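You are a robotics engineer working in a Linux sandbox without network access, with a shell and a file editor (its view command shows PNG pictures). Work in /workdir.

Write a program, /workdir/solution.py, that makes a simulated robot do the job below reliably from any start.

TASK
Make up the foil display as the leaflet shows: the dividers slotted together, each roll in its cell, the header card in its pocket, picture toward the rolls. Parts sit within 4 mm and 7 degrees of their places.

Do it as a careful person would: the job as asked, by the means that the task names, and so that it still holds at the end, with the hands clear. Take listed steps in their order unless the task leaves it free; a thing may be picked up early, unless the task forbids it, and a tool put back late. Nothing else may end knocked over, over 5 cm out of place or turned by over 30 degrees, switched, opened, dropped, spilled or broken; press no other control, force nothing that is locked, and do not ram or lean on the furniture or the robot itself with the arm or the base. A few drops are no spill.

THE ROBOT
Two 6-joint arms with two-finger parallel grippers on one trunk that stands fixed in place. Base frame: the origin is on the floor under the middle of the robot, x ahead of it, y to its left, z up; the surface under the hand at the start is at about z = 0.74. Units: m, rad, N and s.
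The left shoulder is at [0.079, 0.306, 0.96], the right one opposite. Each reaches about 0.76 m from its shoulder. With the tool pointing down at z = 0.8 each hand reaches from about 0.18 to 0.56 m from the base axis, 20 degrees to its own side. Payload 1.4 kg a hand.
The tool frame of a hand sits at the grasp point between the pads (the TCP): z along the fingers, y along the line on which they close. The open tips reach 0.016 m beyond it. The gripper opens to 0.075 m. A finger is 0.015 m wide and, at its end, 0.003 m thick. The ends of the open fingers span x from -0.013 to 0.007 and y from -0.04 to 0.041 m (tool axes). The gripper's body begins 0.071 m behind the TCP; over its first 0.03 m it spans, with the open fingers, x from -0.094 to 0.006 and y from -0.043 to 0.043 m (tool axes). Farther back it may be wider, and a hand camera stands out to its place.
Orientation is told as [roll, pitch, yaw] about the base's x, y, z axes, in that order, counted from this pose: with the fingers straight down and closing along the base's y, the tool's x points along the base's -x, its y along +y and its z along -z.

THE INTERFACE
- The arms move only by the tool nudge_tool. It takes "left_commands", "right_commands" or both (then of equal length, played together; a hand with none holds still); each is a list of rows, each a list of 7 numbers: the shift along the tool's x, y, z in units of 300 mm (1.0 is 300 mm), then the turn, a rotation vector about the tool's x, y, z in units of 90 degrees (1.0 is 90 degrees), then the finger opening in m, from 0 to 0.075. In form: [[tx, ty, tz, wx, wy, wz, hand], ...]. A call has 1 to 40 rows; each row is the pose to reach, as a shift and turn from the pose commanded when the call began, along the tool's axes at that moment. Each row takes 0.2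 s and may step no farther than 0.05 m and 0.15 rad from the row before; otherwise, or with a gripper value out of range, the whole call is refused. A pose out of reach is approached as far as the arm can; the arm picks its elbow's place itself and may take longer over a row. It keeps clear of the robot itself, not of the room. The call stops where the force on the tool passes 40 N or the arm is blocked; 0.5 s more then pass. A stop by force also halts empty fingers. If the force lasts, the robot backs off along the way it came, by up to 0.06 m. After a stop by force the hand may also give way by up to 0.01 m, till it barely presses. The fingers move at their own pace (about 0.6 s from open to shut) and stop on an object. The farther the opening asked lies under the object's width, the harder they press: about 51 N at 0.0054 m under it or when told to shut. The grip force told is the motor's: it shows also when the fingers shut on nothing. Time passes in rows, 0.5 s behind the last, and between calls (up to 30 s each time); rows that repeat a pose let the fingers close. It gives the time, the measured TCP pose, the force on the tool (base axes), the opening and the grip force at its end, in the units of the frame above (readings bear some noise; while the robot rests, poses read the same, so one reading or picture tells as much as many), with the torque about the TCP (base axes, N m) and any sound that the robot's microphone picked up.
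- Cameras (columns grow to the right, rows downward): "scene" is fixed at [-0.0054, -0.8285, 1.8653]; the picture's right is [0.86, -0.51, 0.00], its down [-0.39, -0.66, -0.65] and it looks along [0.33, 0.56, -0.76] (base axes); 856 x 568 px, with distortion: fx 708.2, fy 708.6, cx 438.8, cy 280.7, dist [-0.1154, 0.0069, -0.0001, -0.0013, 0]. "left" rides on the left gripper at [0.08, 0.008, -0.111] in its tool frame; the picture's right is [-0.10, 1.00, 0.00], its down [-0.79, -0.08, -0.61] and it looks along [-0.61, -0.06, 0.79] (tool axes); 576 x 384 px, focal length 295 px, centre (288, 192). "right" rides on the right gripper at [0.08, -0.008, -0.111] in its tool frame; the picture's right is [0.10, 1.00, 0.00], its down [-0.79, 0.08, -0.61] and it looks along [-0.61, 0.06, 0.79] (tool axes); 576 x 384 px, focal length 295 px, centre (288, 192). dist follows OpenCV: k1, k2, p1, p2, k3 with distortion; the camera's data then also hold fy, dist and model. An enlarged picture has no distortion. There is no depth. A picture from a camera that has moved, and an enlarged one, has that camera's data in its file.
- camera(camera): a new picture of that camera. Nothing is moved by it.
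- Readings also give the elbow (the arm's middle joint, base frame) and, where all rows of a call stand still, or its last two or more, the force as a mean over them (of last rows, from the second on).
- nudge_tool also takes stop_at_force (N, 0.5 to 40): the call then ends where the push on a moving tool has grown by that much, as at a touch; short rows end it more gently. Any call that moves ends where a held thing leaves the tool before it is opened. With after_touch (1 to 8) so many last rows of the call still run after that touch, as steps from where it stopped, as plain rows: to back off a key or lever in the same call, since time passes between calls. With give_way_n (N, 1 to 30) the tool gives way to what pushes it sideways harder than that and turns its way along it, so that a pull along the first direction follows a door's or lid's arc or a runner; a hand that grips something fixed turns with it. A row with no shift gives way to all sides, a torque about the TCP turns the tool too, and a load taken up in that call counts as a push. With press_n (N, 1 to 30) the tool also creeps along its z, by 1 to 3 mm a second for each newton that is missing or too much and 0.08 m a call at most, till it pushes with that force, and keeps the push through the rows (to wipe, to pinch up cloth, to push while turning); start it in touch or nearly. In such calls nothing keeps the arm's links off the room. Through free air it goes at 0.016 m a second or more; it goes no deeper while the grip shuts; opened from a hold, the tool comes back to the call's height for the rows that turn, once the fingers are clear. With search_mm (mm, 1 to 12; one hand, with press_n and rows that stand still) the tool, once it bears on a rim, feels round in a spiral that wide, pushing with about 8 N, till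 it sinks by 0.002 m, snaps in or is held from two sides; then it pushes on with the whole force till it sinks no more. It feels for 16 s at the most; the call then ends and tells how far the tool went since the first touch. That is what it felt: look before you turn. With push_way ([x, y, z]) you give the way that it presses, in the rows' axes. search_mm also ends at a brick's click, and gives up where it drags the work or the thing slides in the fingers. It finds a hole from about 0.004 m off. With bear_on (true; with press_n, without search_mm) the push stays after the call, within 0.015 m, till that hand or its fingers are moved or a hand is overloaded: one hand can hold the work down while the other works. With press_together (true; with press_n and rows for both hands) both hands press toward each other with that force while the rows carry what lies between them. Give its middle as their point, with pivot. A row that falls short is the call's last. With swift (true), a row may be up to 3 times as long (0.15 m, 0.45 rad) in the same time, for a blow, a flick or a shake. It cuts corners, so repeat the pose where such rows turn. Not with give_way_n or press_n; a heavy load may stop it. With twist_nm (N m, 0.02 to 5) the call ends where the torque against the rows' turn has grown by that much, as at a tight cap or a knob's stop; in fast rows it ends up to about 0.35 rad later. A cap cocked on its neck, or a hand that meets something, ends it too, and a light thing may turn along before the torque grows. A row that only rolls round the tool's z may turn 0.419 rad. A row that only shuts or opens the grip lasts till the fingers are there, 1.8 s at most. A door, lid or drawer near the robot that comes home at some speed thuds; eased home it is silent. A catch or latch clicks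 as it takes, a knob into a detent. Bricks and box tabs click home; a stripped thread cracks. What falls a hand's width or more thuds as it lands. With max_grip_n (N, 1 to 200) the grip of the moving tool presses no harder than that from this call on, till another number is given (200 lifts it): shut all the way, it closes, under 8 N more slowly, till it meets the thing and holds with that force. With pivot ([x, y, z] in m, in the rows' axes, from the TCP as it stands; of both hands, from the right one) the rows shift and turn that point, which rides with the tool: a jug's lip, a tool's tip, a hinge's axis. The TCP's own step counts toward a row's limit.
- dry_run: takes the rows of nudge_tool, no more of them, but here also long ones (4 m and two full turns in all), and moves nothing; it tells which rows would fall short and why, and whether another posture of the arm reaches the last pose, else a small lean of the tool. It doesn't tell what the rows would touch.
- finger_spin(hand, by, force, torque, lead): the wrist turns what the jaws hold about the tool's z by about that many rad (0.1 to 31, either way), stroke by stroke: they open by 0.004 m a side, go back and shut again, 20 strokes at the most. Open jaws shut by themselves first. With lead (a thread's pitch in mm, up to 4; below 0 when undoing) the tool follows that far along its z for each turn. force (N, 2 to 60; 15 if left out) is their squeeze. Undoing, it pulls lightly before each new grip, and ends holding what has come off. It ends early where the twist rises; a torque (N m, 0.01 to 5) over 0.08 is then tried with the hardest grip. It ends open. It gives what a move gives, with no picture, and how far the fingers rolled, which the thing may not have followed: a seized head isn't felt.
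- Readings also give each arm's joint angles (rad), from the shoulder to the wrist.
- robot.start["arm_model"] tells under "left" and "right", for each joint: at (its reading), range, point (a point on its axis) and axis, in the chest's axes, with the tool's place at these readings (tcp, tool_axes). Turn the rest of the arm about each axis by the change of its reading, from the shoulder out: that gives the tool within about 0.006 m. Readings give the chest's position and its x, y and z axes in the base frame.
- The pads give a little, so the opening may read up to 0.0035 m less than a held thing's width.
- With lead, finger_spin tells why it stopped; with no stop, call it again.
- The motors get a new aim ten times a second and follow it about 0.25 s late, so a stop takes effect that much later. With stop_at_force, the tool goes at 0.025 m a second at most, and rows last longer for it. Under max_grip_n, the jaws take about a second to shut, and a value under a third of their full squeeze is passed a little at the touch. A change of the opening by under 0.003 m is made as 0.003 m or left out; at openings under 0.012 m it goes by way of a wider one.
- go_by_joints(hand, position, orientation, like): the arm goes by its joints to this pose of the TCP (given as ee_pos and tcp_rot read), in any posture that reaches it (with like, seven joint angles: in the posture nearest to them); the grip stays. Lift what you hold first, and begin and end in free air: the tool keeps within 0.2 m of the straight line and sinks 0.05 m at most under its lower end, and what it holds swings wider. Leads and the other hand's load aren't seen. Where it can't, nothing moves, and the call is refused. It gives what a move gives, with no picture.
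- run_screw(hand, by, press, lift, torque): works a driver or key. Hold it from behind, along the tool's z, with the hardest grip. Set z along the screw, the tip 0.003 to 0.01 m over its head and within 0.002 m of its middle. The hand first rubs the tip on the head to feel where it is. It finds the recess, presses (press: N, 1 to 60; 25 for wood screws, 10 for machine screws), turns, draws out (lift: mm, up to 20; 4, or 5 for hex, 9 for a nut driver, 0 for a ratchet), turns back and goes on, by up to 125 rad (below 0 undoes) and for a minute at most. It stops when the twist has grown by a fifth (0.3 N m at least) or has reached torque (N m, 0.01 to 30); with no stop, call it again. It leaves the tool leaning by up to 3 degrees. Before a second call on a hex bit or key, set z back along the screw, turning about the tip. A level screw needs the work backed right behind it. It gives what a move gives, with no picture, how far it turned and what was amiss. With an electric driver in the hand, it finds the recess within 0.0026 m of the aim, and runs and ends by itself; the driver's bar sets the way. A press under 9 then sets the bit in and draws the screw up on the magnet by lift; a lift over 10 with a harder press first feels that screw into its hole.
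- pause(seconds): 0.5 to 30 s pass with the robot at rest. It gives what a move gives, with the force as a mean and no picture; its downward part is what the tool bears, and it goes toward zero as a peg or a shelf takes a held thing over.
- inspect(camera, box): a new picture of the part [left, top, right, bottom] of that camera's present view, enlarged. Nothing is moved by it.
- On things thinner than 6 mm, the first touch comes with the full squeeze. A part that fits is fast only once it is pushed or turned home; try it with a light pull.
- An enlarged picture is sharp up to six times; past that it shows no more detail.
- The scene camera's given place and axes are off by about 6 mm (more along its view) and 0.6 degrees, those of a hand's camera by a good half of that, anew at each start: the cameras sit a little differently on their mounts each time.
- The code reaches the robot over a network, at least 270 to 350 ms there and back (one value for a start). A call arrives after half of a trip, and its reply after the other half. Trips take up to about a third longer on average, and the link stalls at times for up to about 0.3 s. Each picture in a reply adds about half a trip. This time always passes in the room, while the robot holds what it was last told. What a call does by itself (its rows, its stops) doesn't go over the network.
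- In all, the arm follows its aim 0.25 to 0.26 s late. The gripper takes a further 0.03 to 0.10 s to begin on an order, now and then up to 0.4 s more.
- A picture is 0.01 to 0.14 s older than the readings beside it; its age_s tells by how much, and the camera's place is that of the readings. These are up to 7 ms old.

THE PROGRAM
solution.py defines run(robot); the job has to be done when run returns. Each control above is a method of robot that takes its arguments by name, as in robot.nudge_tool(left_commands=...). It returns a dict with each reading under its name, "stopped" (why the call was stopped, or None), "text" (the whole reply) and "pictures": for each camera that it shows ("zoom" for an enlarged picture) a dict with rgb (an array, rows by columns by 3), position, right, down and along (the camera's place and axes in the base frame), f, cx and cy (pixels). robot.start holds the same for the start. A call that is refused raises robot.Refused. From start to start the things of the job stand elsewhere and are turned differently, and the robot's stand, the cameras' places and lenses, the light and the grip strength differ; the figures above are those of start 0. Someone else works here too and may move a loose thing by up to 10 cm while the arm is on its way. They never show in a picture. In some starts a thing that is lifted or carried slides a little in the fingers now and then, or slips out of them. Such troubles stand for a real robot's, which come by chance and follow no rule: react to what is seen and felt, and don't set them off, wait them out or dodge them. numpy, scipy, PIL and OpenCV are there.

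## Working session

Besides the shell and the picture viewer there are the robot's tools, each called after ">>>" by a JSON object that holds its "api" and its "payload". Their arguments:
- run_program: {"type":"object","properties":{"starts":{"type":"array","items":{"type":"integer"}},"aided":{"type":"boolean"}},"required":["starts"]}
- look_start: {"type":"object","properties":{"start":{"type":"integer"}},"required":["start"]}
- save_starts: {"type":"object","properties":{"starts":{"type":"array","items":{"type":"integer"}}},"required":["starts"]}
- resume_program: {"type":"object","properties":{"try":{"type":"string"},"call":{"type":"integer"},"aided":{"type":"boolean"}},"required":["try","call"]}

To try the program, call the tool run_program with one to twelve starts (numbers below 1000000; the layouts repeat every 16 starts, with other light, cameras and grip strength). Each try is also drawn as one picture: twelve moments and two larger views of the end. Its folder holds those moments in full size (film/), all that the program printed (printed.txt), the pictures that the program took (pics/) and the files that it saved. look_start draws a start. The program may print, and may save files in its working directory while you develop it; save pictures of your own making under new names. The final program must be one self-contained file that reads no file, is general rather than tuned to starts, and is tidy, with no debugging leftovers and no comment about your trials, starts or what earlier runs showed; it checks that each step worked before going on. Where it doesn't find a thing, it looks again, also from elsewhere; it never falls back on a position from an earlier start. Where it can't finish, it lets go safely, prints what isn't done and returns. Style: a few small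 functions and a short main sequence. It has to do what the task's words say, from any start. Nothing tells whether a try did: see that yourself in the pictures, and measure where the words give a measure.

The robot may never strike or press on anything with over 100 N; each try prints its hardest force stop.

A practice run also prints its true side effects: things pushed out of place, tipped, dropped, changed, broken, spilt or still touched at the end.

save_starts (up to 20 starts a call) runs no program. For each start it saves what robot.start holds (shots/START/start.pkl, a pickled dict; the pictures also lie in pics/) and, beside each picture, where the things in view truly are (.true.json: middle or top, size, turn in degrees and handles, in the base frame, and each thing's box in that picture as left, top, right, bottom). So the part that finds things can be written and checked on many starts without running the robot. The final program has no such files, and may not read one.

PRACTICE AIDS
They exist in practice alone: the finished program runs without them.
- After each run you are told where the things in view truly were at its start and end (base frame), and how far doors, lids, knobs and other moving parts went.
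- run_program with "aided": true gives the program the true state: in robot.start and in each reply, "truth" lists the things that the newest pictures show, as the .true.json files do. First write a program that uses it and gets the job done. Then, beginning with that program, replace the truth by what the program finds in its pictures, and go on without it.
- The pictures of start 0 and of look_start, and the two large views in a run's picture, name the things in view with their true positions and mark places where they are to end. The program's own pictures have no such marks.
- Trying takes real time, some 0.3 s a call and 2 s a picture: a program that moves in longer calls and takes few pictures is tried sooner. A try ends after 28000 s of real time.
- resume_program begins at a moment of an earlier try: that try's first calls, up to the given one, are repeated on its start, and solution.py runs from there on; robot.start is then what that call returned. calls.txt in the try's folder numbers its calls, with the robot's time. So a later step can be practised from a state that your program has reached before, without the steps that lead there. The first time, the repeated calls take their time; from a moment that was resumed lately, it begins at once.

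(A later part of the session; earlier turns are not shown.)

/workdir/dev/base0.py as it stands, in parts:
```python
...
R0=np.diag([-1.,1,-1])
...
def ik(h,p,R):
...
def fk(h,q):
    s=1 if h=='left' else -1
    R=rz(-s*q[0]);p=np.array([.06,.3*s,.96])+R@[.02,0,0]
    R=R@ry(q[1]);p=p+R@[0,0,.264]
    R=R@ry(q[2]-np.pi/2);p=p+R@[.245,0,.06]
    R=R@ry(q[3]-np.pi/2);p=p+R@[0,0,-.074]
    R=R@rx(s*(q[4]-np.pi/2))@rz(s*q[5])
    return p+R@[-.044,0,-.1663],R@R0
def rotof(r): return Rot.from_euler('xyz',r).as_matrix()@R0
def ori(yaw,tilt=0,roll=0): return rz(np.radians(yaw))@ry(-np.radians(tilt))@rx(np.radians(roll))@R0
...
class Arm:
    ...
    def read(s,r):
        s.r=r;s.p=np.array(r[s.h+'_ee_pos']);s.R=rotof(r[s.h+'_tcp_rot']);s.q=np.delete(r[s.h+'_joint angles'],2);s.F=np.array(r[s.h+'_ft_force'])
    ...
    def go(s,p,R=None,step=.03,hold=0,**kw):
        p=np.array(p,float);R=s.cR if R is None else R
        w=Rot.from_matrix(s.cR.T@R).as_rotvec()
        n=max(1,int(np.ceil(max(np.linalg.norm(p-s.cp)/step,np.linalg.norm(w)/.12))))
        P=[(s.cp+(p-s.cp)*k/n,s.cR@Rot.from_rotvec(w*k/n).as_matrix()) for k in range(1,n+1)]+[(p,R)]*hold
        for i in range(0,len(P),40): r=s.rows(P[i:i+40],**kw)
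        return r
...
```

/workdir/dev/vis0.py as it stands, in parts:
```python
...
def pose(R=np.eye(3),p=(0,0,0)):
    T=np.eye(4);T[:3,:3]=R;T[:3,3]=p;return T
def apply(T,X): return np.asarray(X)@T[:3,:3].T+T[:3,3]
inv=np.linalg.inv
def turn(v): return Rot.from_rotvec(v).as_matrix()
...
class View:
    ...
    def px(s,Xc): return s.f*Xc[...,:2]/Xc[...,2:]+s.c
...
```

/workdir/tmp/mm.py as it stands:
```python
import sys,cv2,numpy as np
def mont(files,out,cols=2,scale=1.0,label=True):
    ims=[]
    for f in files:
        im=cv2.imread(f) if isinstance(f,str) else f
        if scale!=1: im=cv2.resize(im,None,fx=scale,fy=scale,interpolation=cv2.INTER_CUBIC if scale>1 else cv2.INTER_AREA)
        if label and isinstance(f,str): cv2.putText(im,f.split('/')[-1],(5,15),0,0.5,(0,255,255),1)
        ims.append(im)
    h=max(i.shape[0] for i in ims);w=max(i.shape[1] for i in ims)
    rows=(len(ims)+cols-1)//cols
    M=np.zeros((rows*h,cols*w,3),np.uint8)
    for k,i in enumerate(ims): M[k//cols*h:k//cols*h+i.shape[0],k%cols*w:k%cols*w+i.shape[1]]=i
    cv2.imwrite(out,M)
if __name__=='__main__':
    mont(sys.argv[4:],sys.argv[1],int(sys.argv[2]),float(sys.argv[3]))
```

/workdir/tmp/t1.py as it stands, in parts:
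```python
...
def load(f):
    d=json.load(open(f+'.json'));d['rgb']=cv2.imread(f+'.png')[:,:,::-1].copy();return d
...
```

View /workdir/tmp/a.png

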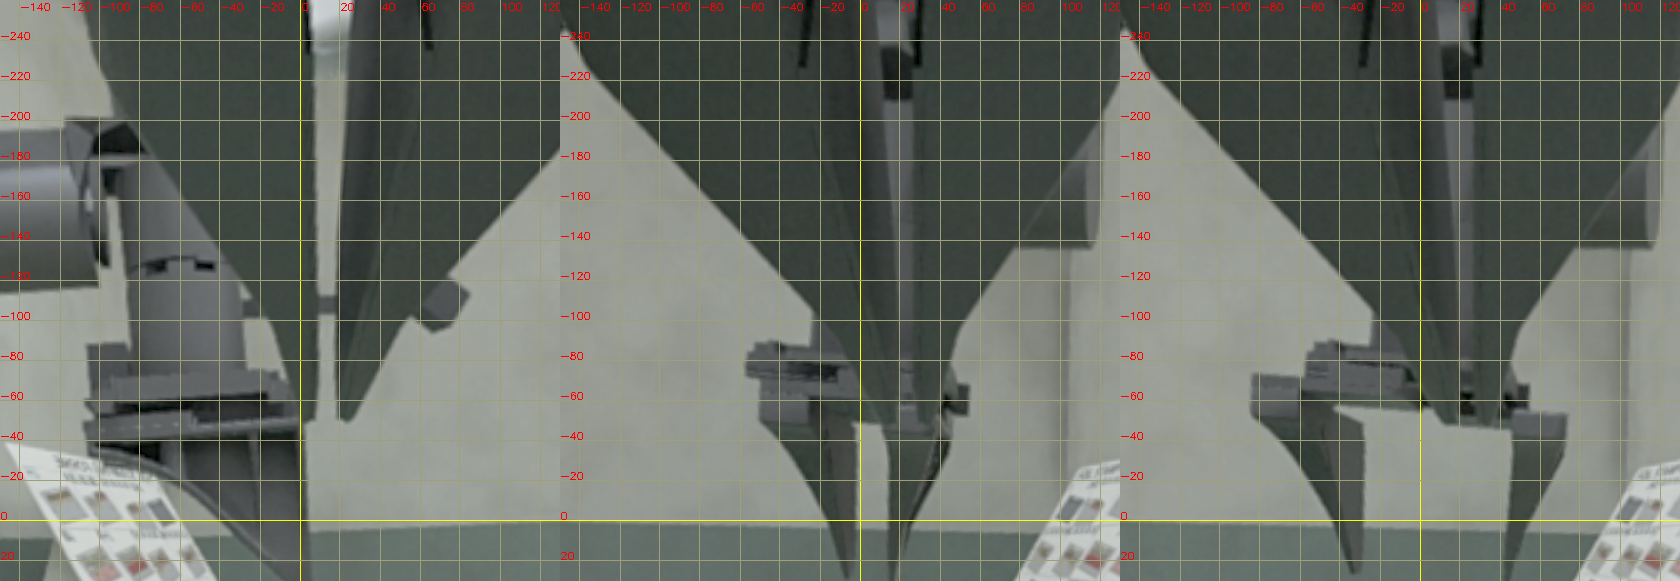

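```bash
cd /workdir; cat > tmp/t10.py <<'E'
import sys;sys.path[:0]=['dev','tmp']
from vis0 import *
from base0 import ik,fk,rz,ry,rx,R0
from scipy.optimize import least_squares
np.set_printoptions(precision=2,suppress=True,linewidth=170)
out=pickle.load(open('tmp/e3fit2.pkl','rb'))
def FK(h,q): p,R=fk(h,q);return pose(R,p)
def run(rows,useb):
    h=rows[0][0]['h']
    Q=np.array([ik(h,l['p'],l['R'])[0] for l,*_ in rows])
    M=inv(pose(rows[0][0]['R'],rows[0][0]['p']))@rows[0][4]
    sig=np.r_[[.05]*6,[.003]*3,[.005]*3,np.array(useb)*.005+1e-9,[.0005,.0005,.008]]
    def res(x,raw=False):
        x=x*sig;o=[];sl=np.zeros(6);b=np.abs(x[12:18])
        for k,((l,T,T0,qq,Tc),q) in enumerate(zip(rows,Q)):
            if k: sl=np.clip(sl-(q-Q[k-1]),-b,b)
            if qq<.7 or k==0: continue
            C=FK(h,q+x[:6]+sl)@M@pose(turn(x[9:12]),x[6:9])
            B=T0@pose(turn([0,0,x[20]]),[x[18],x[19],0])
            E=inv(B)@C@inv(Tc)@T
            o.append(np.r_[E[:3,3]/.001,Rot.from_matrix(E[:3,:3]).as_rotvec()/.004])
        return np.array(o) if raw else np.r_[np.ravel(o),x/sig]
    x0=np.zeros(21);x0[12:18]=.4
    r=least_squares(res,x0,loss='soft_l1')
    o=res(r.x,True);x=r.x*sig*1e3
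    print(h,'rms mm',o[:,:3].std(0),'deg',np.degrees(o[:,3:].std(0)*.004),'b',abs(x[12:18]),'cam',x[6:9])
for st in out:
  for h in('left','right'):
    rows=[r for r in out[st] if r[0]['h']==h]
    run(rows,[0]*6);run(rows,[1]*6)
    LOG=[l for l in pickle.load(open(f'runs/006_start{st}/log.pkl','rb')) if l['kind']=='move' and l['h']==h]
    Q=np.array([ik(h,l['p'],l['R'])[0] for l in LOG]);C=np.array([ik(h,l['cp'],l['cR'])[0] for l in LOG])
    dq=np.diff(Q,axis=0);e=(C-Q)[1:]*1e3
    for nm,f in(('big',lambda d:abs(d)>.06),('small',lambda d:(abs(d)>.002)&(abs(d)<.04))):
      print('   lag',nm,*['%5.1f(%.1f)b%.1f'%(np.mean((e[:,j]*np.sign(dq[:,j]))[f(dq[:,j])]),np.std((e[:,j]*np.sign(dq[:,j]))[f(dq[:,j])]),np.mean(e[:,j][f(dq[:,j])])) for j in range(6)])
E
python3 tmp/t10.py
```

```text
left rms mm [1.02 1.16 0.9 ] deg [0.08 0.1  0.23] b [0. 0. 0. 0. 0. 0.] cam [-0.03  3.04  6.88]
left rms mm [1.07 0.42 1.57] deg [0.09 0.11 0.14] b [3.01 0.89 0.38 0.   0.13 0.  ] cam [0.96 5.3  3.84]
   lag big   1.1(1.3)b-0.0   4.9(2.9)b-0.1   2.4(5.1)b-1.4   5.1(9.5)b4.1  10.0(2.2)b-0.6  16.3(4.5)b-0.3
   lag small   0.7(1.3)b0.5   4.1(3.7)b-1.1   1.9(5.2)b-1.8   3.2(10.2)b2.1   8.6(3.9)b2.4   8.8(5.8)b2.2
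right rms mm [0.91 1.09 0.47] deg [0.14 0.14 0.2 ] b [0. 0. 0. 0. 0. 0.] cam [0.49 0.3  8.66]
right rms mm [0.8  0.7  0.53] deg [0.13 0.15 0.11] b [2.64 1.15 1.43 0.   0.53 0.12] cam [0.46 2.99 4.38]
   lag big   1.6(1.6)b0.8   5.0(2.3)b-1.3   3.1(3.7)b1.6   7.8(5.5)b-1.6  11.2(4.0)b-1.0  14.0(3.7)b0.8
   lag small   1.4(1.1)b-0.7   6.1(4.2)b-1.2   2.7(5.6)b0.3   8.8(11.0)b-1.4  10.1(4.7)b-0.3   8.3(6.1)b-1.1
left rms mm [1.1  1.31 1.05] deg [0.11 0.2  0.22] b [0. 0. 0. 0. 0. 0.] cam [-3.72  2.02  1.79]
left rms mm [1.3  0.57 1.12] deg [0.11 0.22 0.13] b [2.74 1.97 1.22 0.   0.   0.05] cam [-3.09  3.31  0.98]
   lag big   0.5(2.2)b0.5   5.2(5.2)b4.0   4.7(7.9)b-4.9   9.5(7.7)b3.8  12.0(1.9)b0.4  14.5(3.3)b-2.1
   lag small   1.4(1.7)b-0.7   5.3(3.8)b0.2   2.7(5.7)b0.1   8.6(9.3)b0.7   8.9(7.0)b-1.7   9.0(6.4)b-0.8
right rms mm [1.18 1.53 1.02] deg [0.19 0.19 0.22] b [0. 0. 0. 0. 0. 0.] cam [ 2.97 -1.13 -0.9 ]
right rms mm [0.85 1.38 1.2 ] deg [0.15 0.21 0.17] b [2.22 0.85 2.28 0.   1.27 0.  ] cam [ 1.88 -1.3  -2.02]
   lag big   0.8(1.4)b0.3   8.0(5.2)b2.7   7.1(8.7)b-1.6  11.8(4.8)b-1.7   9.7(2.9)b1.0  15.1(4.5)b0.1
   lag small   1.5(1.1)b-0.3   4.9(4.8)b-1.1   0.3(7.2)b2.8  11.2(8.2)b-0.6   7.2(3.2)b-2.3  10.5(4.4)b-4.2
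left rms mm [1.51 1.57 1.05] deg [0.11 0.19 0.18] b [0. 0. 0. 0. 0. 0.] cam [ 3.82  0.32 -2.04]
left rms mm [1.58 1.18 1.16] deg [0.15 0.23 0.2 ] b [2.48 2.31 1.52 0.   0.1  0.1 ] cam [ 4.36  1.55 -2.9 ]
   lag big   2.0(4.5)b-3.7   5.3(6.0)b3.5   5.4(8.8)b-6.8  12.1(8.6)b5.3  11.7(2.3)b-2.4  15.7(5.6)b-7.5
   lag small  -0.2(2.2)b0.7   5.9(4.0)b-1.8   1.9(6.8)b3.6   5.4(9.3)b-2.1   6.7(7.6)b0.3   6.5(7.0)b-0.1
right rms mm [1.18 1.8  0.99] deg [0.29 0.14 0.16] b [0. 0. 0. 0. 0. 0.] cam [-1.14  2.08  3.77]
right rms mm [0.68 1.64 0.81] deg [0.26 0.17 0.14] b [2.54 2.01 2.5  0.   0.63 0.  ] cam [-1.19  1.77  1.36]
   lag big   0.3(4.6)b-2.0   4.4(3.8)b-1.0   1.4(7.3)b-1.5   7.7(6.8)b3.1   8.2(2.6)b-0.4  14.3(3.0)b1.7
   lag small   0.6(1.6)b-0.8   5.3(3.4)b-0.1   2.3(7.5)b-0.8   7.6(9.6)b1.9   8.8(5.5)b-1.6   7.1(7.5)b-1.2
```

```bash
cd /workdir; cat > dev/e6.py <<'E'
def run(robot):
    rng=np.random.default_rng(0);h='left';L=Arm(robot,h);L.open=.003
    LAG=np.array([1.5,5,4,9,10,12])*1e-3
    def send(Q): L.rows([fk(h,q) for q in Q])
    def now(): return ik(h,L.p,L.R)[0]
    res={}
    for trial in range(24):
        mode=trial%4
        if mode==0: p=np.array([.40,.03,.85])+rng.normal(0,.015,3);R=ori(rng.choice([-90,0])+rng.normal(0,8),3)
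        L.go(p+[rng.normal(0,.03),rng.normal(0,.03),.06],R);L.go(p,R,step=.015)
        bias=np.zeros(6);o=[]
        for k,dp in enumerate([0,0,0,[.0015,0,0],0,[0,-.0015,0],0,[0,0,-.006],[0,0,-.006],[0,0,-.015],0]):
            if k==0: g=p.copy()
            g=g+dp;q=ik(h,g,R)[0];q0=now();c=ik(h,L.cp,L.cR)[0]
            if mode==0: send([c+(q-q0)*(1 if np.any(dp) else .7)])
            elif mode==1:
                if not np.any(dp) and k: bias+=.7*(q-q0)
                send([q+bias+LAG*a for a in(3,-2.6,2.2,-1.8,1.5,-1.2,.9,-.5,0)])
            elif mode==2:
                if not np.any(dp) and k: bias+=.7*(q-q0)
                send([q+bias+LAG*a for a in(2,2,-1.6,-1.6,1.2,1.2,-.8,-.8,.4,0)])
            else:
                s=np.clip((q-q0)/.002,-1,1)
                if not np.any(dp) and k: bias+=.4*(q-q0)
                send([q+bias+LAG*s]*2+[q+bias])
            o.append(np.r_[(L.p-g)*1e3,(now()-q)*1e3])
        L.read(robot.pause(seconds=4));o.append(np.r_[(L.p-g)*1e3,(now()-q)*1e3])
        res.setdefault(mode,[]).append(o)
    pickle.dump(res,open('res.pkl','wb'))
E
cat dev/base0.py dev/e6.py > solution.py
```

```text
(no output)
```

>>> {"api": "run_program", "payload": {"starts": [22,8], "aided": true}}

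```text
start 22: the program ran to its end; ended at 726 s after 336 calls; force stops 0; side effects: none; picture: runs/009_start22/film.png
truly, at the start (base frame, m): display box middle [0.436, 0.02, 0.762], turned -124.0 degrees; slotted divider middle [0.391, 0.29, 0.766], turned -93.0 degrees; slotted divider middle [0.436, 0.287, 0.766], turned -93.0 degrees; slotted divider middle [0.481, 0.285, 0.766], turned -93.0 degrees; slotted divider middle [0.526, 0.282, 0.766], turned -93.0 degrees; header card middle [0.568, 0.28, 0.821], turned -93.0 degrees; gold foil roll middle [0.455, -0.321, 0.772], turned -66.0 degrees; silver foil roll middle [0.292, -0.115, 0.772], turned -105.0 degrees; orange foil roll middle [0.55, -0.245, 0.772], turned -89.0 degrees; red foil roll middle [0.302, -0.19, 0.772], turned -59.0 degrees; pink foil roll middle [0.571, -0.179, 0.772], turned -100.0 degrees; purple foil roll middle [0.385, -0.136, 0.772], turned -68.0 degrees; blue foil roll middle [0.35, -0.255, 0.772], turned -79.0 degrees; green foil roll middle [0.567, -0.316, 0.772], turned -102.0 degrees; black foil roll middle [0.481, -0.184, 0.772], turned -116.0 degrees; slotted rest middle [0.481, 0.285, 0.749], turned -93.0 degrees
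truly, at the end (base frame, m): display box middle [0.436, 0.02, 0.762], turned -124.0 degrees; slotted divider middle [0.391, 0.29, 0.766], turned -93.0 degrees; slotted divider middle [0.436, 0.287, 0.766], turned -93.0 degrees; slotted divider middle [0.481, 0.285, 0.766], turned -93.0 degrees; slotted divider middle [0.526, 0.282, 0.766], turned -93.0 degrees; header card middle [0.568, 0.28, 0.821], turned -93.0 degrees; gold foil roll middle [0.455, -0.321, 0.772], turned -66.0 degrees; silver foil roll middle [0.292, -0.115, 0.772], turned -105.0 degrees; orange foil roll middle [0.55, -0.245, 0.772], turned -89.0 degrees; red foil roll middle [0.302, -0.19, 0.772], turned -59.0 degrees; pink foil roll middle [0.571, -0.179, 0.772], turned -100.0 degrees; purple foil roll middle [0.385, -0.136, 0.772], turned -68.0 degrees; blue foil roll middle [0.35, -0.255, 0.772], turned -79.0 degrees; green foil roll middle [0.567, -0.316, 0.772], turned -102.0 degrees; black foil roll middle [0.481, -0.184, 0.772], turned -116.0 degrees; slotted rest middle [0.481, 0.285, 0.749], turned -93.0 degrees

start 8: the program ran to its end; ended at 718 s after 336 calls; force stops 0; side effects: none; picture: runs/009_start8/film.png
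truly, at the start (base frame, m): display box middle [0.451, -0.009, 0.762], turned -104.0 degrees; slotted divider middle [0.281, 0.243, 0.766], turned -93.0 degrees; slotted divider middle [0.326, 0.24, 0.766], turned -93.0 degrees; slotted divider middle [0.371, 0.238, 0.766], turned -93.0 degrees; slotted divider middle [0.416, 0.235, 0.766], turned -93.0 degrees; header card middle [0.458, 0.232, 0.821], turned -93.0 degrees; gold foil roll middle [0.461, -0.341, 0.772], turned -80.0 degrees; silver foil roll middle [0.371, -0.135, 0.772], turned -93.0 degrees; orange foil roll middle [0.541, -0.222, 0.772], turned -111.0 degrees; red foil roll middle [0.34, -0.306, 0.772], turned -107.0 degrees; pink foil roll middle [0.548, -0.145, 0.772], turned -95.0 degrees; purple foil roll middle [0.473, -0.278, 0.772], turned -90.0 degrees; blue foil roll middle [0.296, -0.196, 0.772], turned -102.0 degrees; green foil roll middle [0.539, -0.323, 0.772], turned -118.0 degrees; black foil roll middle [0.426, -0.164, 0.772], turned -85.0 degrees; slotted rest middle [0.371, 0.238, 0.749], turned -93.0 degrees
truly, at the end (base frame, m): display box middle [0.451, -0.009, 0.762], turned -104.0 degrees; slotted divider middle [0.281, 0.243, 0.766], turned -93.0 degrees; slotted divider middle [0.326, 0.24, 0.766], turned -93.0 degrees; slotted divider middle [0.371, 0.238, 0.766], turned -93.0 degrees; slotted divider middle [0.416, 0.235, 0.766], turned -93.0 degrees; header card middle [0.458, 0.232, 0.821], turned -93.0 degrees; gold foil roll middle [0.461, -0.341, 0.772], turned -80.0 degrees; silver foil roll middle [0.371, -0.135, 0.772], turned -93.0 degrees; orange foil roll middle [0.541, -0.222, 0.772], turned -111.0 degrees; red foil roll middle [0.34, -0.306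, 0.772], turned -107.0 degrees; pink foil roll middle [0.548, -0.145, 0.772], turned -95.0 degrees; purple foil roll middle [0.473, -0.278, 0.772], turned -90.0 degrees; blue foil roll middle [0.296, -0.196, 0.772], turned -102.0 degrees; green foil roll middle [0.539, -0.323, 0.772], turned -118.0 degrees; black foil roll middle [0.426, -0.164, 0.772], turned -85.0 degrees; slotted rest middle [0.371, 0.238, 0.749], turned -93.0 degrees
```

```bash
cd /workdir; cat > tmp/t11.py <<'E'
import pickle,glob,sys,numpy as np
np.set_printoptions(precision=2,suppress=True,linewidth=170)
for f in sorted(glob.glob(f'runs/{sys.argv[1]}_*/res.pkl')):
    R=pickle.load(open(f,'rb'));print(f)
    for m,o in R.items():
        o=np.array(o)
        print(m,'xy',np.sqrt((o[...,:2]**2).sum(2).mean(0)),'z',np.sqrt((o[...,2]**2).mean()).round(2),'q',np.sqrt((o[:,2:,3:]**2).mean((0,1))))
E
python3 tmp/t11.py 009
```

```text
runs/009_start22/res.pkl
0 xy [2.64 1.35 1.16 0.98 1.59 1.25 0.94 2.63 1.31 1.55 1.56 1.78] z 1.79 q [1.3  4.   6.79 7.96 1.82 2.81]
1 xy [10.25  4.24  2.94  2.41  1.51  1.74  1.6   1.26  1.18  2.13  2.22  2.31] z 4.04 q [1.71 4.56 9.72 5.79 1.18 2.1 ]
2 xy [10.26  4.2   1.37  2.16  2.26  1.53  1.85  1.36  2.06  1.72  1.28  1.32] z 4.11 q [1.93 5.04 9.64 6.05 1.61 2.38]
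3 xy [11.39  6.21  4.33  4.09  2.93  3.69  1.67  2.15  1.66  1.61  2.1   1.91] z 5.07 q [ 3.65  6.77 22.35 16.54  0.91  3.03]
runs/009_start8/res.pkl
0 xy [2.58 1.05 0.58 0.86 1.44 0.83 1.79 2.05 1.85 1.04 2.01 1.97] z 2.16 q [1.1  5.44 7.86 8.49 1.28 2.28]
1 xy [10.42  3.91  2.06  1.81  1.01  1.68  1.25  1.18  1.37  1.94  1.11  1.18] z 4.25 q [1.38 3.8  8.77 5.17 1.23 1.37]
2 xy [10.47  3.54  1.73  1.94  0.96  1.37  1.18  1.32  1.58  1.66  1.13  1.16] z 4.26 q [0.99 3.53 8.56 4.88 1.67 2.03]
3 xy [12.03  6.59  4.8   4.6   3.08  2.56  2.32  1.98  1.52  1.6   1.08  1.13] z 5.69 q [ 3.65  7.62 24.21 18.23  0.97  2.87]
```

```bash
cd /workdir; python3 - <<'E'
import pickle,numpy as np
np.set_printoptions(precision=1,suppress=True,linewidth=170)
R=pickle.load(open('runs/009_start8/res.pkl','rb'))
print(np.array(R[1])[:,0]);print(np.array(R[2])[:,0])
for m,t in((1,0),(1,3),(0,3)): print(m);print(np.array(R[m])[t])
E
sed -n 1,12p runs/009_start8/calls.txt | cut -c1-250; ls runs/009_start8
```

```text
[[ -1.3   1.8  -1.8  -1.5   4.7  -0.1   6.2  -0.4   4.7]
 [ -0.1  11.4 -15.3 -17.3 -17.7  94.8 -77.8   1.1 -13.5]
 [ -0.7  12.6 -15.3 -19.1 -19.   97.3 -76.9   0.5 -13.1]
 [ -0.6  10.4 -14.5 -18.7  -9.1  76.4 -71.9   0.4 -17.2]
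 [ -1.2  11.1 -15.2 -15.5 -24.3 105.4 -82.1   1.1  -9.8]
 [ -0.9  11.2 -15.  -17.3 -20.2  96.9 -81.6   0.4 -14.5]]
[[ -0.1  -0.2  -1.    0.6   6.6  -7.    4.7   0.9   4. ]
 [ -1.   11.5 -15.8 -16.7 -16.4  94.7 -75.2  -0.7 -14. ]
 [ -0.2  11.  -14.  -17.2 -20.4  93.8 -76.8  -0.4 -16. ]
 [ -1.4  11.  -14.9 -19.6 -11.1  82.  -74.   -0.9 -16.1]
 [ -1.7  11.6 -15.6 -15.4 -27.4 112.5 -86.1   1.  -13.7]
 [ -0.8  12.  -15.  -18.6 -17.5  92.8 -75.7   1.1 -15.8]]
1
[[-1.3  1.8 -1.8 -1.5  4.7 -0.1  6.2 -0.4  4.7]
 [ 1.1 -1.6  0.9  2.   1.4 -6.2 -0.9  2.4 -0.2]
 [ 1.  -1.   0.6  0.2 -0.9 -1.3 -4.   0.2  0.1]
 [ 0.3 -0.1 -0.   0.3 -0.1  0.3 -1.5  1.5 -0.1]
 [-0.5  0.1 -0.3 -0.3 -1.1  3.  -1.2 -2.5 -0.8]
 [-0.9  2.  -1.  -3.  -3.5 10.2 -2.5 -2.8 -1.6]
 [ 1.1 -1.1  1.3  0.8  0.7 -6.6  0.9  1.8  0.6]
 [ 0.5  0.1  0.9 -0.2 -3.2  2.  -2.3  1.9 -0.4]
 [-0.2 -1.8  1.2  3.9 -2.  -1.5 -1.5  1.8  1.7]
 [ 0.3 -0.   0.9  0.  -1.2 -1.5  1.2  1.6  1.7]
 [ 0.3 -2.   0.6  2.8  0.  -3.  -2.4 -0.4 -0.4]
 [ 0.4 -2.   0.6  2.6  0.4 -3.6 -2.2 -0.4 -0.5]]
1
[[ -0.6  10.4 -14.5 -18.7  -9.1  76.4 -71.9   0.4 -17.2]
 [ -1.    4.4  -4.7  -6.9  -8.7  34.8 -27.4   1.   -3.4]
 [ -0.6   1.2  -1.5  -2.5  -0.4   7.4  -4.6  -2.4  -0.8]
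 [ -1.4   2.4  -1.9  -2.5  -1.9  11.7  -4.    1.2  -0.7]
 [ -0.9  -0.2  -0.9   1.6  -2.    7.2  -5.6   0.5   1.2]
 [ -1.8   1.1  -1.8  -0.3  -2.5  12.4  -6.1  -0.9  -0.6]
 [  0.7  -1.3   0.9   1.3   1.4  -6.3   1.6  -1.1  -1.2]
 [  1.3  -1.6   1.9   1.1  -0.3  -7.7   1.9  -1.    0.5]
 [  1.1  -1.1   1.7  -0.   -0.3  -6.7   2.2  -2.6  -2.6]
 [  3.6  -2.4   2.8   0.1   3.9 -19.7   6.2  -0.4  -0.6]
 [ -0.5  -0.5  -0.3   1.7   2.4  -2.9   2.9   0.5   1.4]
 [ -0.2  -0.7  -0.2   1.9   2.9  -4.5   3.2   1.2   1.6]]
0
[[  2.5   1.9  -6.3  -8.5  -7.6  38.7 -51.5  -6.1  -9.7]
 [  0.4  -0.1  -0.6   0.2  -6.9  13.9 -15.9   1.8   1.5]
 [ -0.2   0.2   1.    0.1  -6.5   7.1  -4.5   1.2   1.6]
 [  0.1  -0.3   2.4   1.   -8.3   4.2  -2.    1.9   2.4]
 [ -0.4   0.1   0.6   0.   -2.1   1.3   1.1  -0.2   1.7]
 [ -0.1   0.7  -0.   -1.4  -1.6   3.1  -1.1  -0.2   0.2]
 [  1.5  -0.3   0.1  -0.9   4.7  -9.    3.1   1.2   0.7]
 [ -3.2   1.    1.1   2.1  -1.9   0.1  14.1   0.7   1.1]
 [  1.   -1.1   0.3   1.3  10.4 -19.7  13.8   1.3   1.1]
 [ -0.6  -0.5  -0.2   2.1   8.4 -13.8  14.1   1.3   1. ]
 [ -1.    1.2  -4.7  -1.    6.4   8.6  -9.8   0.6   0.8]
 [  0.    0.7  -4.5  -1.    7.    6.3 -11.6   1.2   0.7]]
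1 3.6 s nudge_tool
2 5.4 s nudge_tool
3 6.4 s nudge_tool
4 7.4 s nudge_tool
5 8.4 s nudge_tool
6 9.4 s nudge_tool
7 10.4 s nudge_tool
8 11.6 s nudge_tool
9 12.6 s nudge_tool
10 13.6 s nudge_tool
11 14.6 s nudge_tool
12 15.7 s nudge_tool
calls.txt
film
film.png
pics
printed.txt
res.pkl
solution.py
```

```bash
cd /workdir; cat > dev/e7.py <<'E'
def run(robot):
    h='left';L=Arm(robot,h);L.open=.003
    def send(Q): return L.rows([fk(h,q) for q in Q])
    def now(): return ik(h,L.p,L.R)[0]
    res={}
    L.go([.36,.08,.92],ori(-60,3));r=L.go([.40,.03,.86],ori(-90,3));print(r['text'][:1500])
    q0=ik(h,L.cp,L.cR)[0]
    for j,st in enumerate([2,3,4,5,5]):
        o=[]
        for k in list(range(0,8))+list(range(8,-8,-1))+list(range(-8,1)):
            q=q0.copy();q[j]+=k*st*1e-3;send([q]);o.append(np.r_[(q-q0)*1e3,(now()-q0)*1e3,L.F])
        res[j]=o
    o=[]
    for k in list(range(0,10))+list(range(10,-10,-1))+list(range(-10,1)):
        p,R=fk(h,q0);q=ik(h,p+[0,0,k*.002],R)[0];send([q]);o.append(np.r_[(q-q0)*1e3,(now()-q0)*1e3,(L.p-L.cp)*1e3])
    res[5]=o
    pickle.dump(res,open('res.pkl','wb'))
E
cat dev/base0.py dev/e7.py > solution.py; python3 -c "import matplotlib" 
```

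```text
Traceback (most recent call last):
  File "<string>", line 1, in <module>
    import matplotlib
ModuleNotFoundError: No module named 'matplotlib'
```

>>> {"api": "run_program", "payload": {"starts": [22], "aided": true}}

```text
start 22: the program ran to its end; ended at 214 s after 208 calls; force stops 0; side effects: none; picture: runs/010_start22/film.png
truly, at the start (base frame, m): display box middle [0.436, 0.02, 0.762], turned -124.0 degrees; slotted divider middle [0.391, 0.29, 0.766], turned -93.0 degrees; slotted divider middle [0.436, 0.287, 0.766], turned -93.0 degrees; slotted divider middle [0.481, 0.285, 0.766], turned -93.0 degrees; slotted divider middle [0.526, 0.282, 0.766], turned -93.0 degrees; header card middle [0.568, 0.28, 0.821], turned -93.0 degrees; gold foil roll middle [0.455, -0.321, 0.772], turned -66.0 degrees; silver foil roll middle [0.292, -0.115, 0.772], turned -105.0 degrees; orange foil roll middle [0.55, -0.245, 0.772], turned -89.0 degrees; red foil roll middle [0.302, -0.19, 0.772], turned -59.0 degrees; pink foil roll middle [0.571, -0.179, 0.772], turned -100.0 degrees; purple foil roll middle [0.385, -0.136, 0.772], turned -68.0 degrees; blue foil roll middle [0.35, -0.255, 0.772], turned -79.0 degrees; green foil roll middle [0.567, -0.316, 0.772], turned -102.0 degrees; black foil roll middle [0.481, -0.184, 0.772], turned -116.0 degrees; slotted rest middle [0.481, 0.285, 0.749], turned -93.0 degrees
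truly, at the end (base frame, m): display box middle [0.436, 0.02, 0.762], turned -124.0 degrees; slotted divider middle [0.391, 0.29, 0.766], turned -93.0 degrees; slotted divider middle [0.436, 0.287, 0.766], turned -93.0 degrees; slotted divider middle [0.481, 0.285, 0.766], turned -93.0 degrees; slotted divider middle [0.526, 0.282, 0.766], turned -93.0 degrees; header card middle [0.568, 0.28, 0.821], turned -93.0 degrees; gold foil roll middle [0.455, -0.321, 0.772], turned -66.0 degrees; silver foil roll middle [0.292, -0.115, 0.772], turned -105.0 degrees; orange foil roll middle [0.55, -0.245, 0.772], turned -89.0 degrees; red foil roll middle [0.302, -0.19, 0.772], turned -59.0 degrees; pink foil roll middle [0.571, -0.179, 0.772], turned -100.0 degrees; purple foil roll middle [0.385, -0.136, 0.772], turned -68.0 degrees; blue foil roll middle [0.35, -0.255, 0.772], turned -79.0 degrees; green foil roll middle [0.567, -0.316, 0.772], turned -102.0 degrees; black foil roll middle [0.481, -0.184, 0.772], turned -116.0 degrees; slotted rest middle [0.481, 0.285, 0.749], turned -93.0 degrees
clock: 4.3
left_ee_pos: [0.3991, 0.0309, 0.8615]
left_tcp_rot: [0.002, -0.044, -1.544]
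left_ft_force: [-2.6, 2.1, 1.1]
left_ft_torque: [0.05, -0.01, 0.0]
left_opening: 0.0022
left_grasp_force: 0.1
left_joint angles: [0.733, 0.784, 0.0, 1.201, 1.126, 1.541, -0.812]
left_elbow: [0.2131, 0.1619, 1.1469]
right_ee_pos: [0.3336, -0.2118, 0.9854]
right_tcp_rot: [0.009, -0.005, 0.009]
right_ft_force: [1.3, -0.9, 0.3]
right_ft_torque: [0.03, -0.02, 0.01]
right_opening: 0.075
right_grasp_force: 0.1
right_joint angles: [0.269, 0.215, 0.0, 1.566, 1.356, 1.564, 0.26]
right_elbow: [0.1331, -0.2799, 1.2178]
left joints allow a turn about the tool's z of: [1.222, -2.967]
chest position: [0.0001, -0.0002, 0.96]
chest axes: [[1.0, 0.0, 0.0], [0.0, 1.0, 0.0], [0.0, 0.0, 1.0]]
```

```bash
cd /workdir; cat > tmp/pl.py <<'E'
import numpy as np,cv2
C=[(0,0,220),(0,150,0),(220,0,0),(0,160,220),(200,0,200),(90,90,90),(0,0,0),(200,200,0)]
def plot(series,title='',w=520,h=330,dots=False):
    im=np.full((h,w,3),255,np.uint8)
    X=np.concatenate([s[0] for s in series]);Y=np.concatenate([s[1] for s in series])
    x0,x1,y0,y1=X.min(),X.max()+1e-9,Y.min(),Y.max()+1e-9
    f=lambda x,y:(int(40+(x-x0)/(x1-x0)*(w-50)),int(h-20-(y-y0)/(y1-y0)*(h-40)))
    st=lambda r:[s*10**np.floor(np.log10(r/6)) for s in(1,2,5,10) if s*10**np.floor(np.log10(r/6))>=r/8][0]
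    for g in np.arange(np.ceil(y0/st(y1-y0)),y1/st(y1-y0))*st(y1-y0):
        cv2.line(im,f(x0,g),f(x1,g),(220,220,220) if abs(g)>1e-9 else (120,120,120));cv2.putText(im,'%g'%g,(2,f(0,g)[1]),0,.4,(0,0,0))
    for g in np.arange(np.ceil(x0/st(x1-x0)),x1/st(x1-x0))*st(x1-x0):
        cv2.line(im,f(g,y0),f(g,y1),(220,220,220));cv2.putText(im,'%g'%g,(f(g,0)[0]-8,h-4),0,.4,(0,0,0))
    for k,(x,y) in enumerate(series):
        P=np.array([f(a,b) for a,b in zip(x,y)])
        if not dots: cv2.polylines(im,[P],False,C[k%8],1,cv2.LINE_AA)
        for p in P: cv2.circle(im,tuple(int(a) for a in p),2,C[k%8],-1)
    cv2.putText(im,title,(45,14),0,.5,(0,0,0));return im
E
python3 - <<'E'
import sys;sys.path.insert(0,'tmp')
from pl import *;from mm import mont;import pickle
R=pickle.load(open('runs/010_start22/res.pkl','rb'));ims=[]
for j in range(5):
    o=np.array(R[j]);t=np.arange(len(o))
    ims.append(plot([(t,o[:,6+k]) for k in range(6)]+[(t,o[:,j])],f'joint {j} (r g b y m grey; black cmd)'))
o=np.array(R[5]);t=np.arange(len(o))
ims.append(plot([(t,o[:,6+k]-o[:,k]) for k in range(6)],'z stairs joint err'))
ims.append(plot([(t,o[:,12+k]) for k in range(3)],'z stairs xyz err'))
ims.append(plot([(t,o[:,k]) for k in range(6)],'z stairs cmd'))
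mont(ims,'tmp/a.png',3)
E
```

```text
(no output)
```

View /workdir/tmp/a.png

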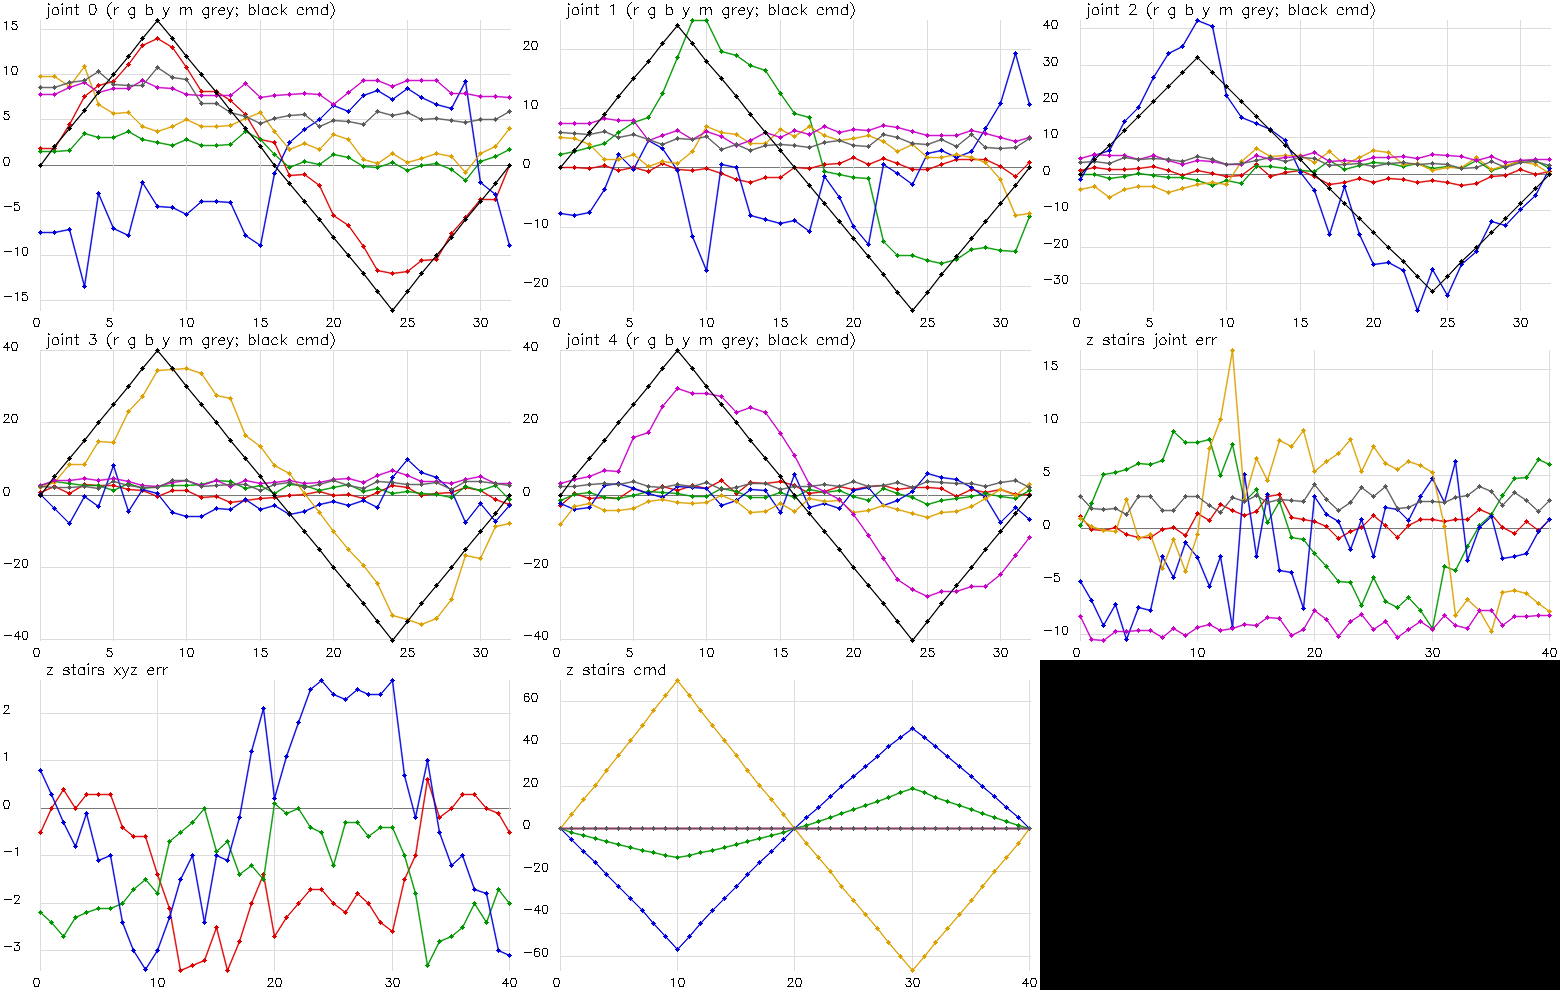

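```bash
cd /workdir; cat > dev/e8.py <<'E'
def run(robot):
    h='left';L=Arm(robot,h);L.open=.003
    res={}
    L.go([.36,.08,.92],ori(-60,3));r=L.go([.40,.03,.86],ori(-90,3))
    p,R=L.cp,L.cR;q0=ik(h,p,R)[0]
    def rec(): return np.r_[(L.q-q0)*1e3,(L.p-L.cp)*1e3,(ik(h,L.p,L.R)[0]-q0)*1e3]
    def test(name,f,n=14):
        o=[]
        for k in range(n): f(k);o.append(rec())
        res[name]=o
    test('pause',lambda k:L.read(robot.pause(seconds=.5)),8)
    test('still1',lambda k:L.rows([(p,R)]))
    test('still5',lambda k:L.rows([(p,R)]*5))
    test('tiny',lambda k:L.rows([(p+[0,0,1e-4*(k%2)],R)]))
    def ud(n,hold,**kw):
        def f(k):
            L.go(p+[0,0,.012]);L.go(p,step=.012/n+1e-6,hold=hold,**kw)
        return f
    test('down1',ud(1,0));test('down1h4',ud(1,4));test('down10',ud(10,0));test('downslow',ud(30,0),8);test('downforce',ud(3,0,stop_at_force=30))
    pickle.dump(res,open('res.pkl','wb'))
E
cat dev/base0.py dev/e8.py > solution.py
```

```text
(no output)
```

>>> {"api": "run_program", "payload": {"starts": [22], "aided": true}}

```text
start 22: the program ran to its end; ended at 287 s after 180 calls; force stops 0; side effects: none; picture: runs/011_start22/film.png
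truly, at the start (base frame, m): display box middle [0.436, 0.02, 0.762], turned -124.0 degrees; slotted divider middle [0.391, 0.29, 0.766], turned -93.0 degrees; slotted divider middle [0.436, 0.287, 0.766], turned -93.0 degrees; slotted divider middle [0.481, 0.285, 0.766], turned -93.0 degrees; slotted divider middle [0.526, 0.282, 0.766], turned -93.0 degrees; header card middle [0.568, 0.28, 0.821], turned -93.0 degrees; gold foil roll middle [0.455, -0.321, 0.772], turned -66.0 degrees; silver foil roll middle [0.292, -0.115, 0.772], turned -105.0 degrees; orange foil roll middle [0.55, -0.245, 0.772], turned -89.0 degrees; red foil roll middle [0.302, -0.19, 0.772], turned -59.0 degrees; pink foil roll middle [0.571, -0.179, 0.772], turned -100.0 degrees; purple foil roll middle [0.385, -0.136, 0.772], turned -68.0 degrees; blue foil roll middle [0.35, -0.255, 0.772], turned -79.0 degrees; green foil roll middle [0.567, -0.316, 0.772], turned -102.0 degrees; black foil roll middle [0.481, -0.184, 0.772], turned -116.0 degrees; slotted rest middle [0.481, 0.285, 0.749], turned -93.0 degrees
truly, at the end (base frame, m): display box middle [0.436, 0.02, 0.762], turned -124.0 degrees; slotted divider middle [0.391, 0.29, 0.766], turned -93.0 degrees; slotted divider middle [0.436, 0.287, 0.766], turned -93.0 degrees; slotted divider middle [0.481, 0.285, 0.766], turned -93.0 degrees; slotted divider middle [0.526, 0.282, 0.766], turned -93.0 degrees; header card middle [0.568, 0.28, 0.821], turned -93.0 degrees; gold foil roll middle [0.455, -0.321, 0.772], turned -66.0 degrees; silver foil roll middle [0.292, -0.115, 0.772], turned -105.0 degrees; orange foil roll middle [0.55, -0.245, 0.772], turned -89.0 degrees; red foil roll middle [0.302, -0.19, 0.772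], turned -59.0 degrees; pink foil roll middle [0.571, -0.179, 0.772], turned -100.0 degrees; purple foil roll middle [0.385, -0.136, 0.772], turned -68.0 degrees; blue foil roll middle [0.35, -0.255, 0.772], turned -79.0 degrees; green foil roll middle [0.567, -0.316, 0.772], turned -102.0 degrees; black foil roll middle [0.481, -0.184, 0.772], turned -116.0 degrees; slotted rest middle [0.481, 0.285, 0.749], turned -93.0 degrees
```

```bash
cd /workdir; python3 - <<'E'
import pickle,numpy as np
np.set_printoptions(precision=1,suppress=True,linewidth=170)
R=pickle.load(open('runs/011_start22/res.pkl','rb'))
for k,o in R.items():
    o=np.array(o);print(k,'mean',o.mean(0)[:9],'sd',o.std(0)[:9],'iksd',o.std(0)[9:]);print('   elbow',o[:,2])
E
```

```text
pause mean [ 1.4  2.5 -8.6  9.4  8.4  9.5 -0.2  0.4  1.4] sd [0.  0.3 0.  0.  1.  0.  0.  0.1 0.1] iksd [0.2 0.5 0.7 0.6 0.3 0.2]
   elbow [-8.6 -8.6 -8.6 -8.6 -8.6 -8.6 -8.6 -8.6]
still1 mean [ 1.4  3.5 -9.6  9.4  7.2  8.  -0.2  0.2  1.1] sd [0.  1.  1.  0.  0.  0.8 0.1 0.1 0.1] iksd [0.2 0.3 0.1 0.3 0.  0.2]
   elbow [ -8.6  -8.6  -8.6  -8.6  -8.6  -8.6  -8.6 -10.6 -10.6 -10.6 -10.6 -10.6 -10.6 -10.6]
still5 mean [  1.4   4.6 -10.6   9.4   7.2   7.5   0.    0.2   0.7] sd [0.  0.  0.  0.  0.  0.  0.  0.1 0.1] iksd [0.1 0.2 0.3 0.4 0.  0.7]
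   elbow [-10.6 -10.6 -10.6 -10.6 -10.6 -10.6 -10.6 -10.6 -10.6 -10.6 -10.6 -10.6 -10.6 -10.6]
tiny mean [ 0.6  3.9 -6.6  9.4  7.2  6.8 -0.3  0.9 -0.1] sd [1.  1.  2.3 0.  0.  1.  0.3 0.5 0.3] iksd [0.9 0.9 1.7 1.2 0.5 0.7]
   elbow [-10.6 -10.6 -10.6  -6.6  -4.6  -4.6  -4.6  -6.6  -6.6  -6.6  -6.6  -4.6  -4.6  -4.6]
down1 mean [ 1.5  0.6 -5.1 15.9  6.2  4.6 -1.6  2.   1.6] sd [2.  2.4 5.5 3.3 0.  0.3 0.8 0.9 1. ] iksd [1.7 2.4 6.2 4.2 0.8 0.6]
   elbow [ -6.6  -3.6  -4.6 -11.6 -10.6  -8.6  -8.6  -6.6  -4.6 -10.6   8.4   5.4  -4.6  -4.6]
down1h4 mean [ 1.4 -0.2 -3.9 10.1  6.2  4.4 -0.8  1.1  1.6] sd [1.5 1.6 5.4 3.1 0.  0.5 0.9 0.6 1.2] iksd [1.3 2.  5.7 3.2 0.6 0.4]
   elbow [  8.4  -1.6   2.4  -3.6   3.4  -6.6  -8.6 -10.6 -10.6  -6.6  -6.6  -1.6  -4.6  -8.6]
down10 mean [ 0.4 -1.4 -5.6 11.4  4.6  2.5 -0.5  1.   2.3] sd [1.  2.2 4.5 2.4 0.8 0.  0.5 0.4 0.7] iksd [0.7 2.2 3.8 2.3 0.8 0.5]
   elbow [-11.6 -13.6  -4.6  -6.6   0.4  -1.6  -4.6  -4.6 -10.6 -10.6  -6.6  -3.6   2.4  -3.6]
downslow mean [ 0.4  1.1 -6.9 11.2  4.2  2.5 -0.5  0.9  1.4] sd [1.  1.2 3.6 1.2 0.  0.  0.6 0.3 0.7] iksd [0.8 1.9 4.  2.2 0.3 0.3]
   elbow [ -6.6  -6.6 -11.6   0.4 -10.6  -8.6  -8.6  -3.6]
downforce mean [ 1.1  0.8 -8.6 14.9  4.   2.  -1.   0.8  2. ] sd [1.  2.1 4.7 2.4 0.5 0.9 0.7 0.7 0.8] iksd [1.3 2.5 5.4 2.9 0.6 0.8]
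   elbow [ -3.6  -3.6  -6.6  -4.6 -17.6 -13.6 -17.6 -10.6  -8.6  -8.6 -10.6  -4.6  -3.6  -6.6]
```

```bash
cd /workdir; python3 - <<'E'
import sys;sys.path[:0]=['dev','tmp']
from mm import mont
from vis0 import *
from base0 import rotof
ims=[]
for i in(0,5,9,12):
    s=pickle.load(open(f'shots/{i}/start.pkl','rb'))
    for h in('left','right'):
        P=s['pictures'][h];v=View(P);T=pose(rotof(s[h+'_tcp_rot']),s[h+'_ee_pos']);M=inv(T)@v.T
        if i<6: print(i,h,P['f'],P['cx'],P['cy'],np.round(M[:3,3]*1e3,1),np.round(M[:3,:3].T,3).tolist(),s[h+'_opening'])
        im=cv2.resize(P['rgb'][120:200,170:410,::-1],None,fx=3.6,fy=3.6,interpolation=cv2.INTER_CUBIC)
        im=(255*(im/255.)**.6).astype(np.uint8)
        for sg in(-1,1):
            for X in([7,37.5,16],[7,40.5,16],[-8,37.5,16],[7,37.5,0],[-13,37.5,10]):
                u=v.px(apply(inv(M),np.array(X)*[1,sg,1]/1e3))
                cv2.circle(im,tuple(np.int32((u+.5-[170,120])*3.6)),2,(0,0,255),-1)
        ims.append(im)
mont(ims,'tmp/a.png',2)
E
```

```text
0 left 294.9 288.0 192.0 [  79.7    6.9 -110.7] [[-0.098, 0.995, -0.001], [-0.788, -0.078, -0.611], [-0.608, -0.06, 0.792]] 0.075
0 right 294.9 288.0 192.0 [  80.7   -7.9 -110.3] [[0.097, 0.995, -0.001], [-0.788, 0.077, -0.611], [-0.608, 0.06, 0.791]] 0.075
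5 left 294.9 288.0 192.0 [  81.3    7.4 -110.9] [[-0.094, 0.996, -0.0], [-0.788, -0.075, -0.612], [-0.609, -0.058, 0.791]] 0.075
5 right 294.9 288.0 192.0 [  80.8   -7.9 -110.5] [[0.099, 0.995, -0.001], [-0.786, 0.078, -0.613], [-0.61, 0.062, 0.79]] 0.075
```

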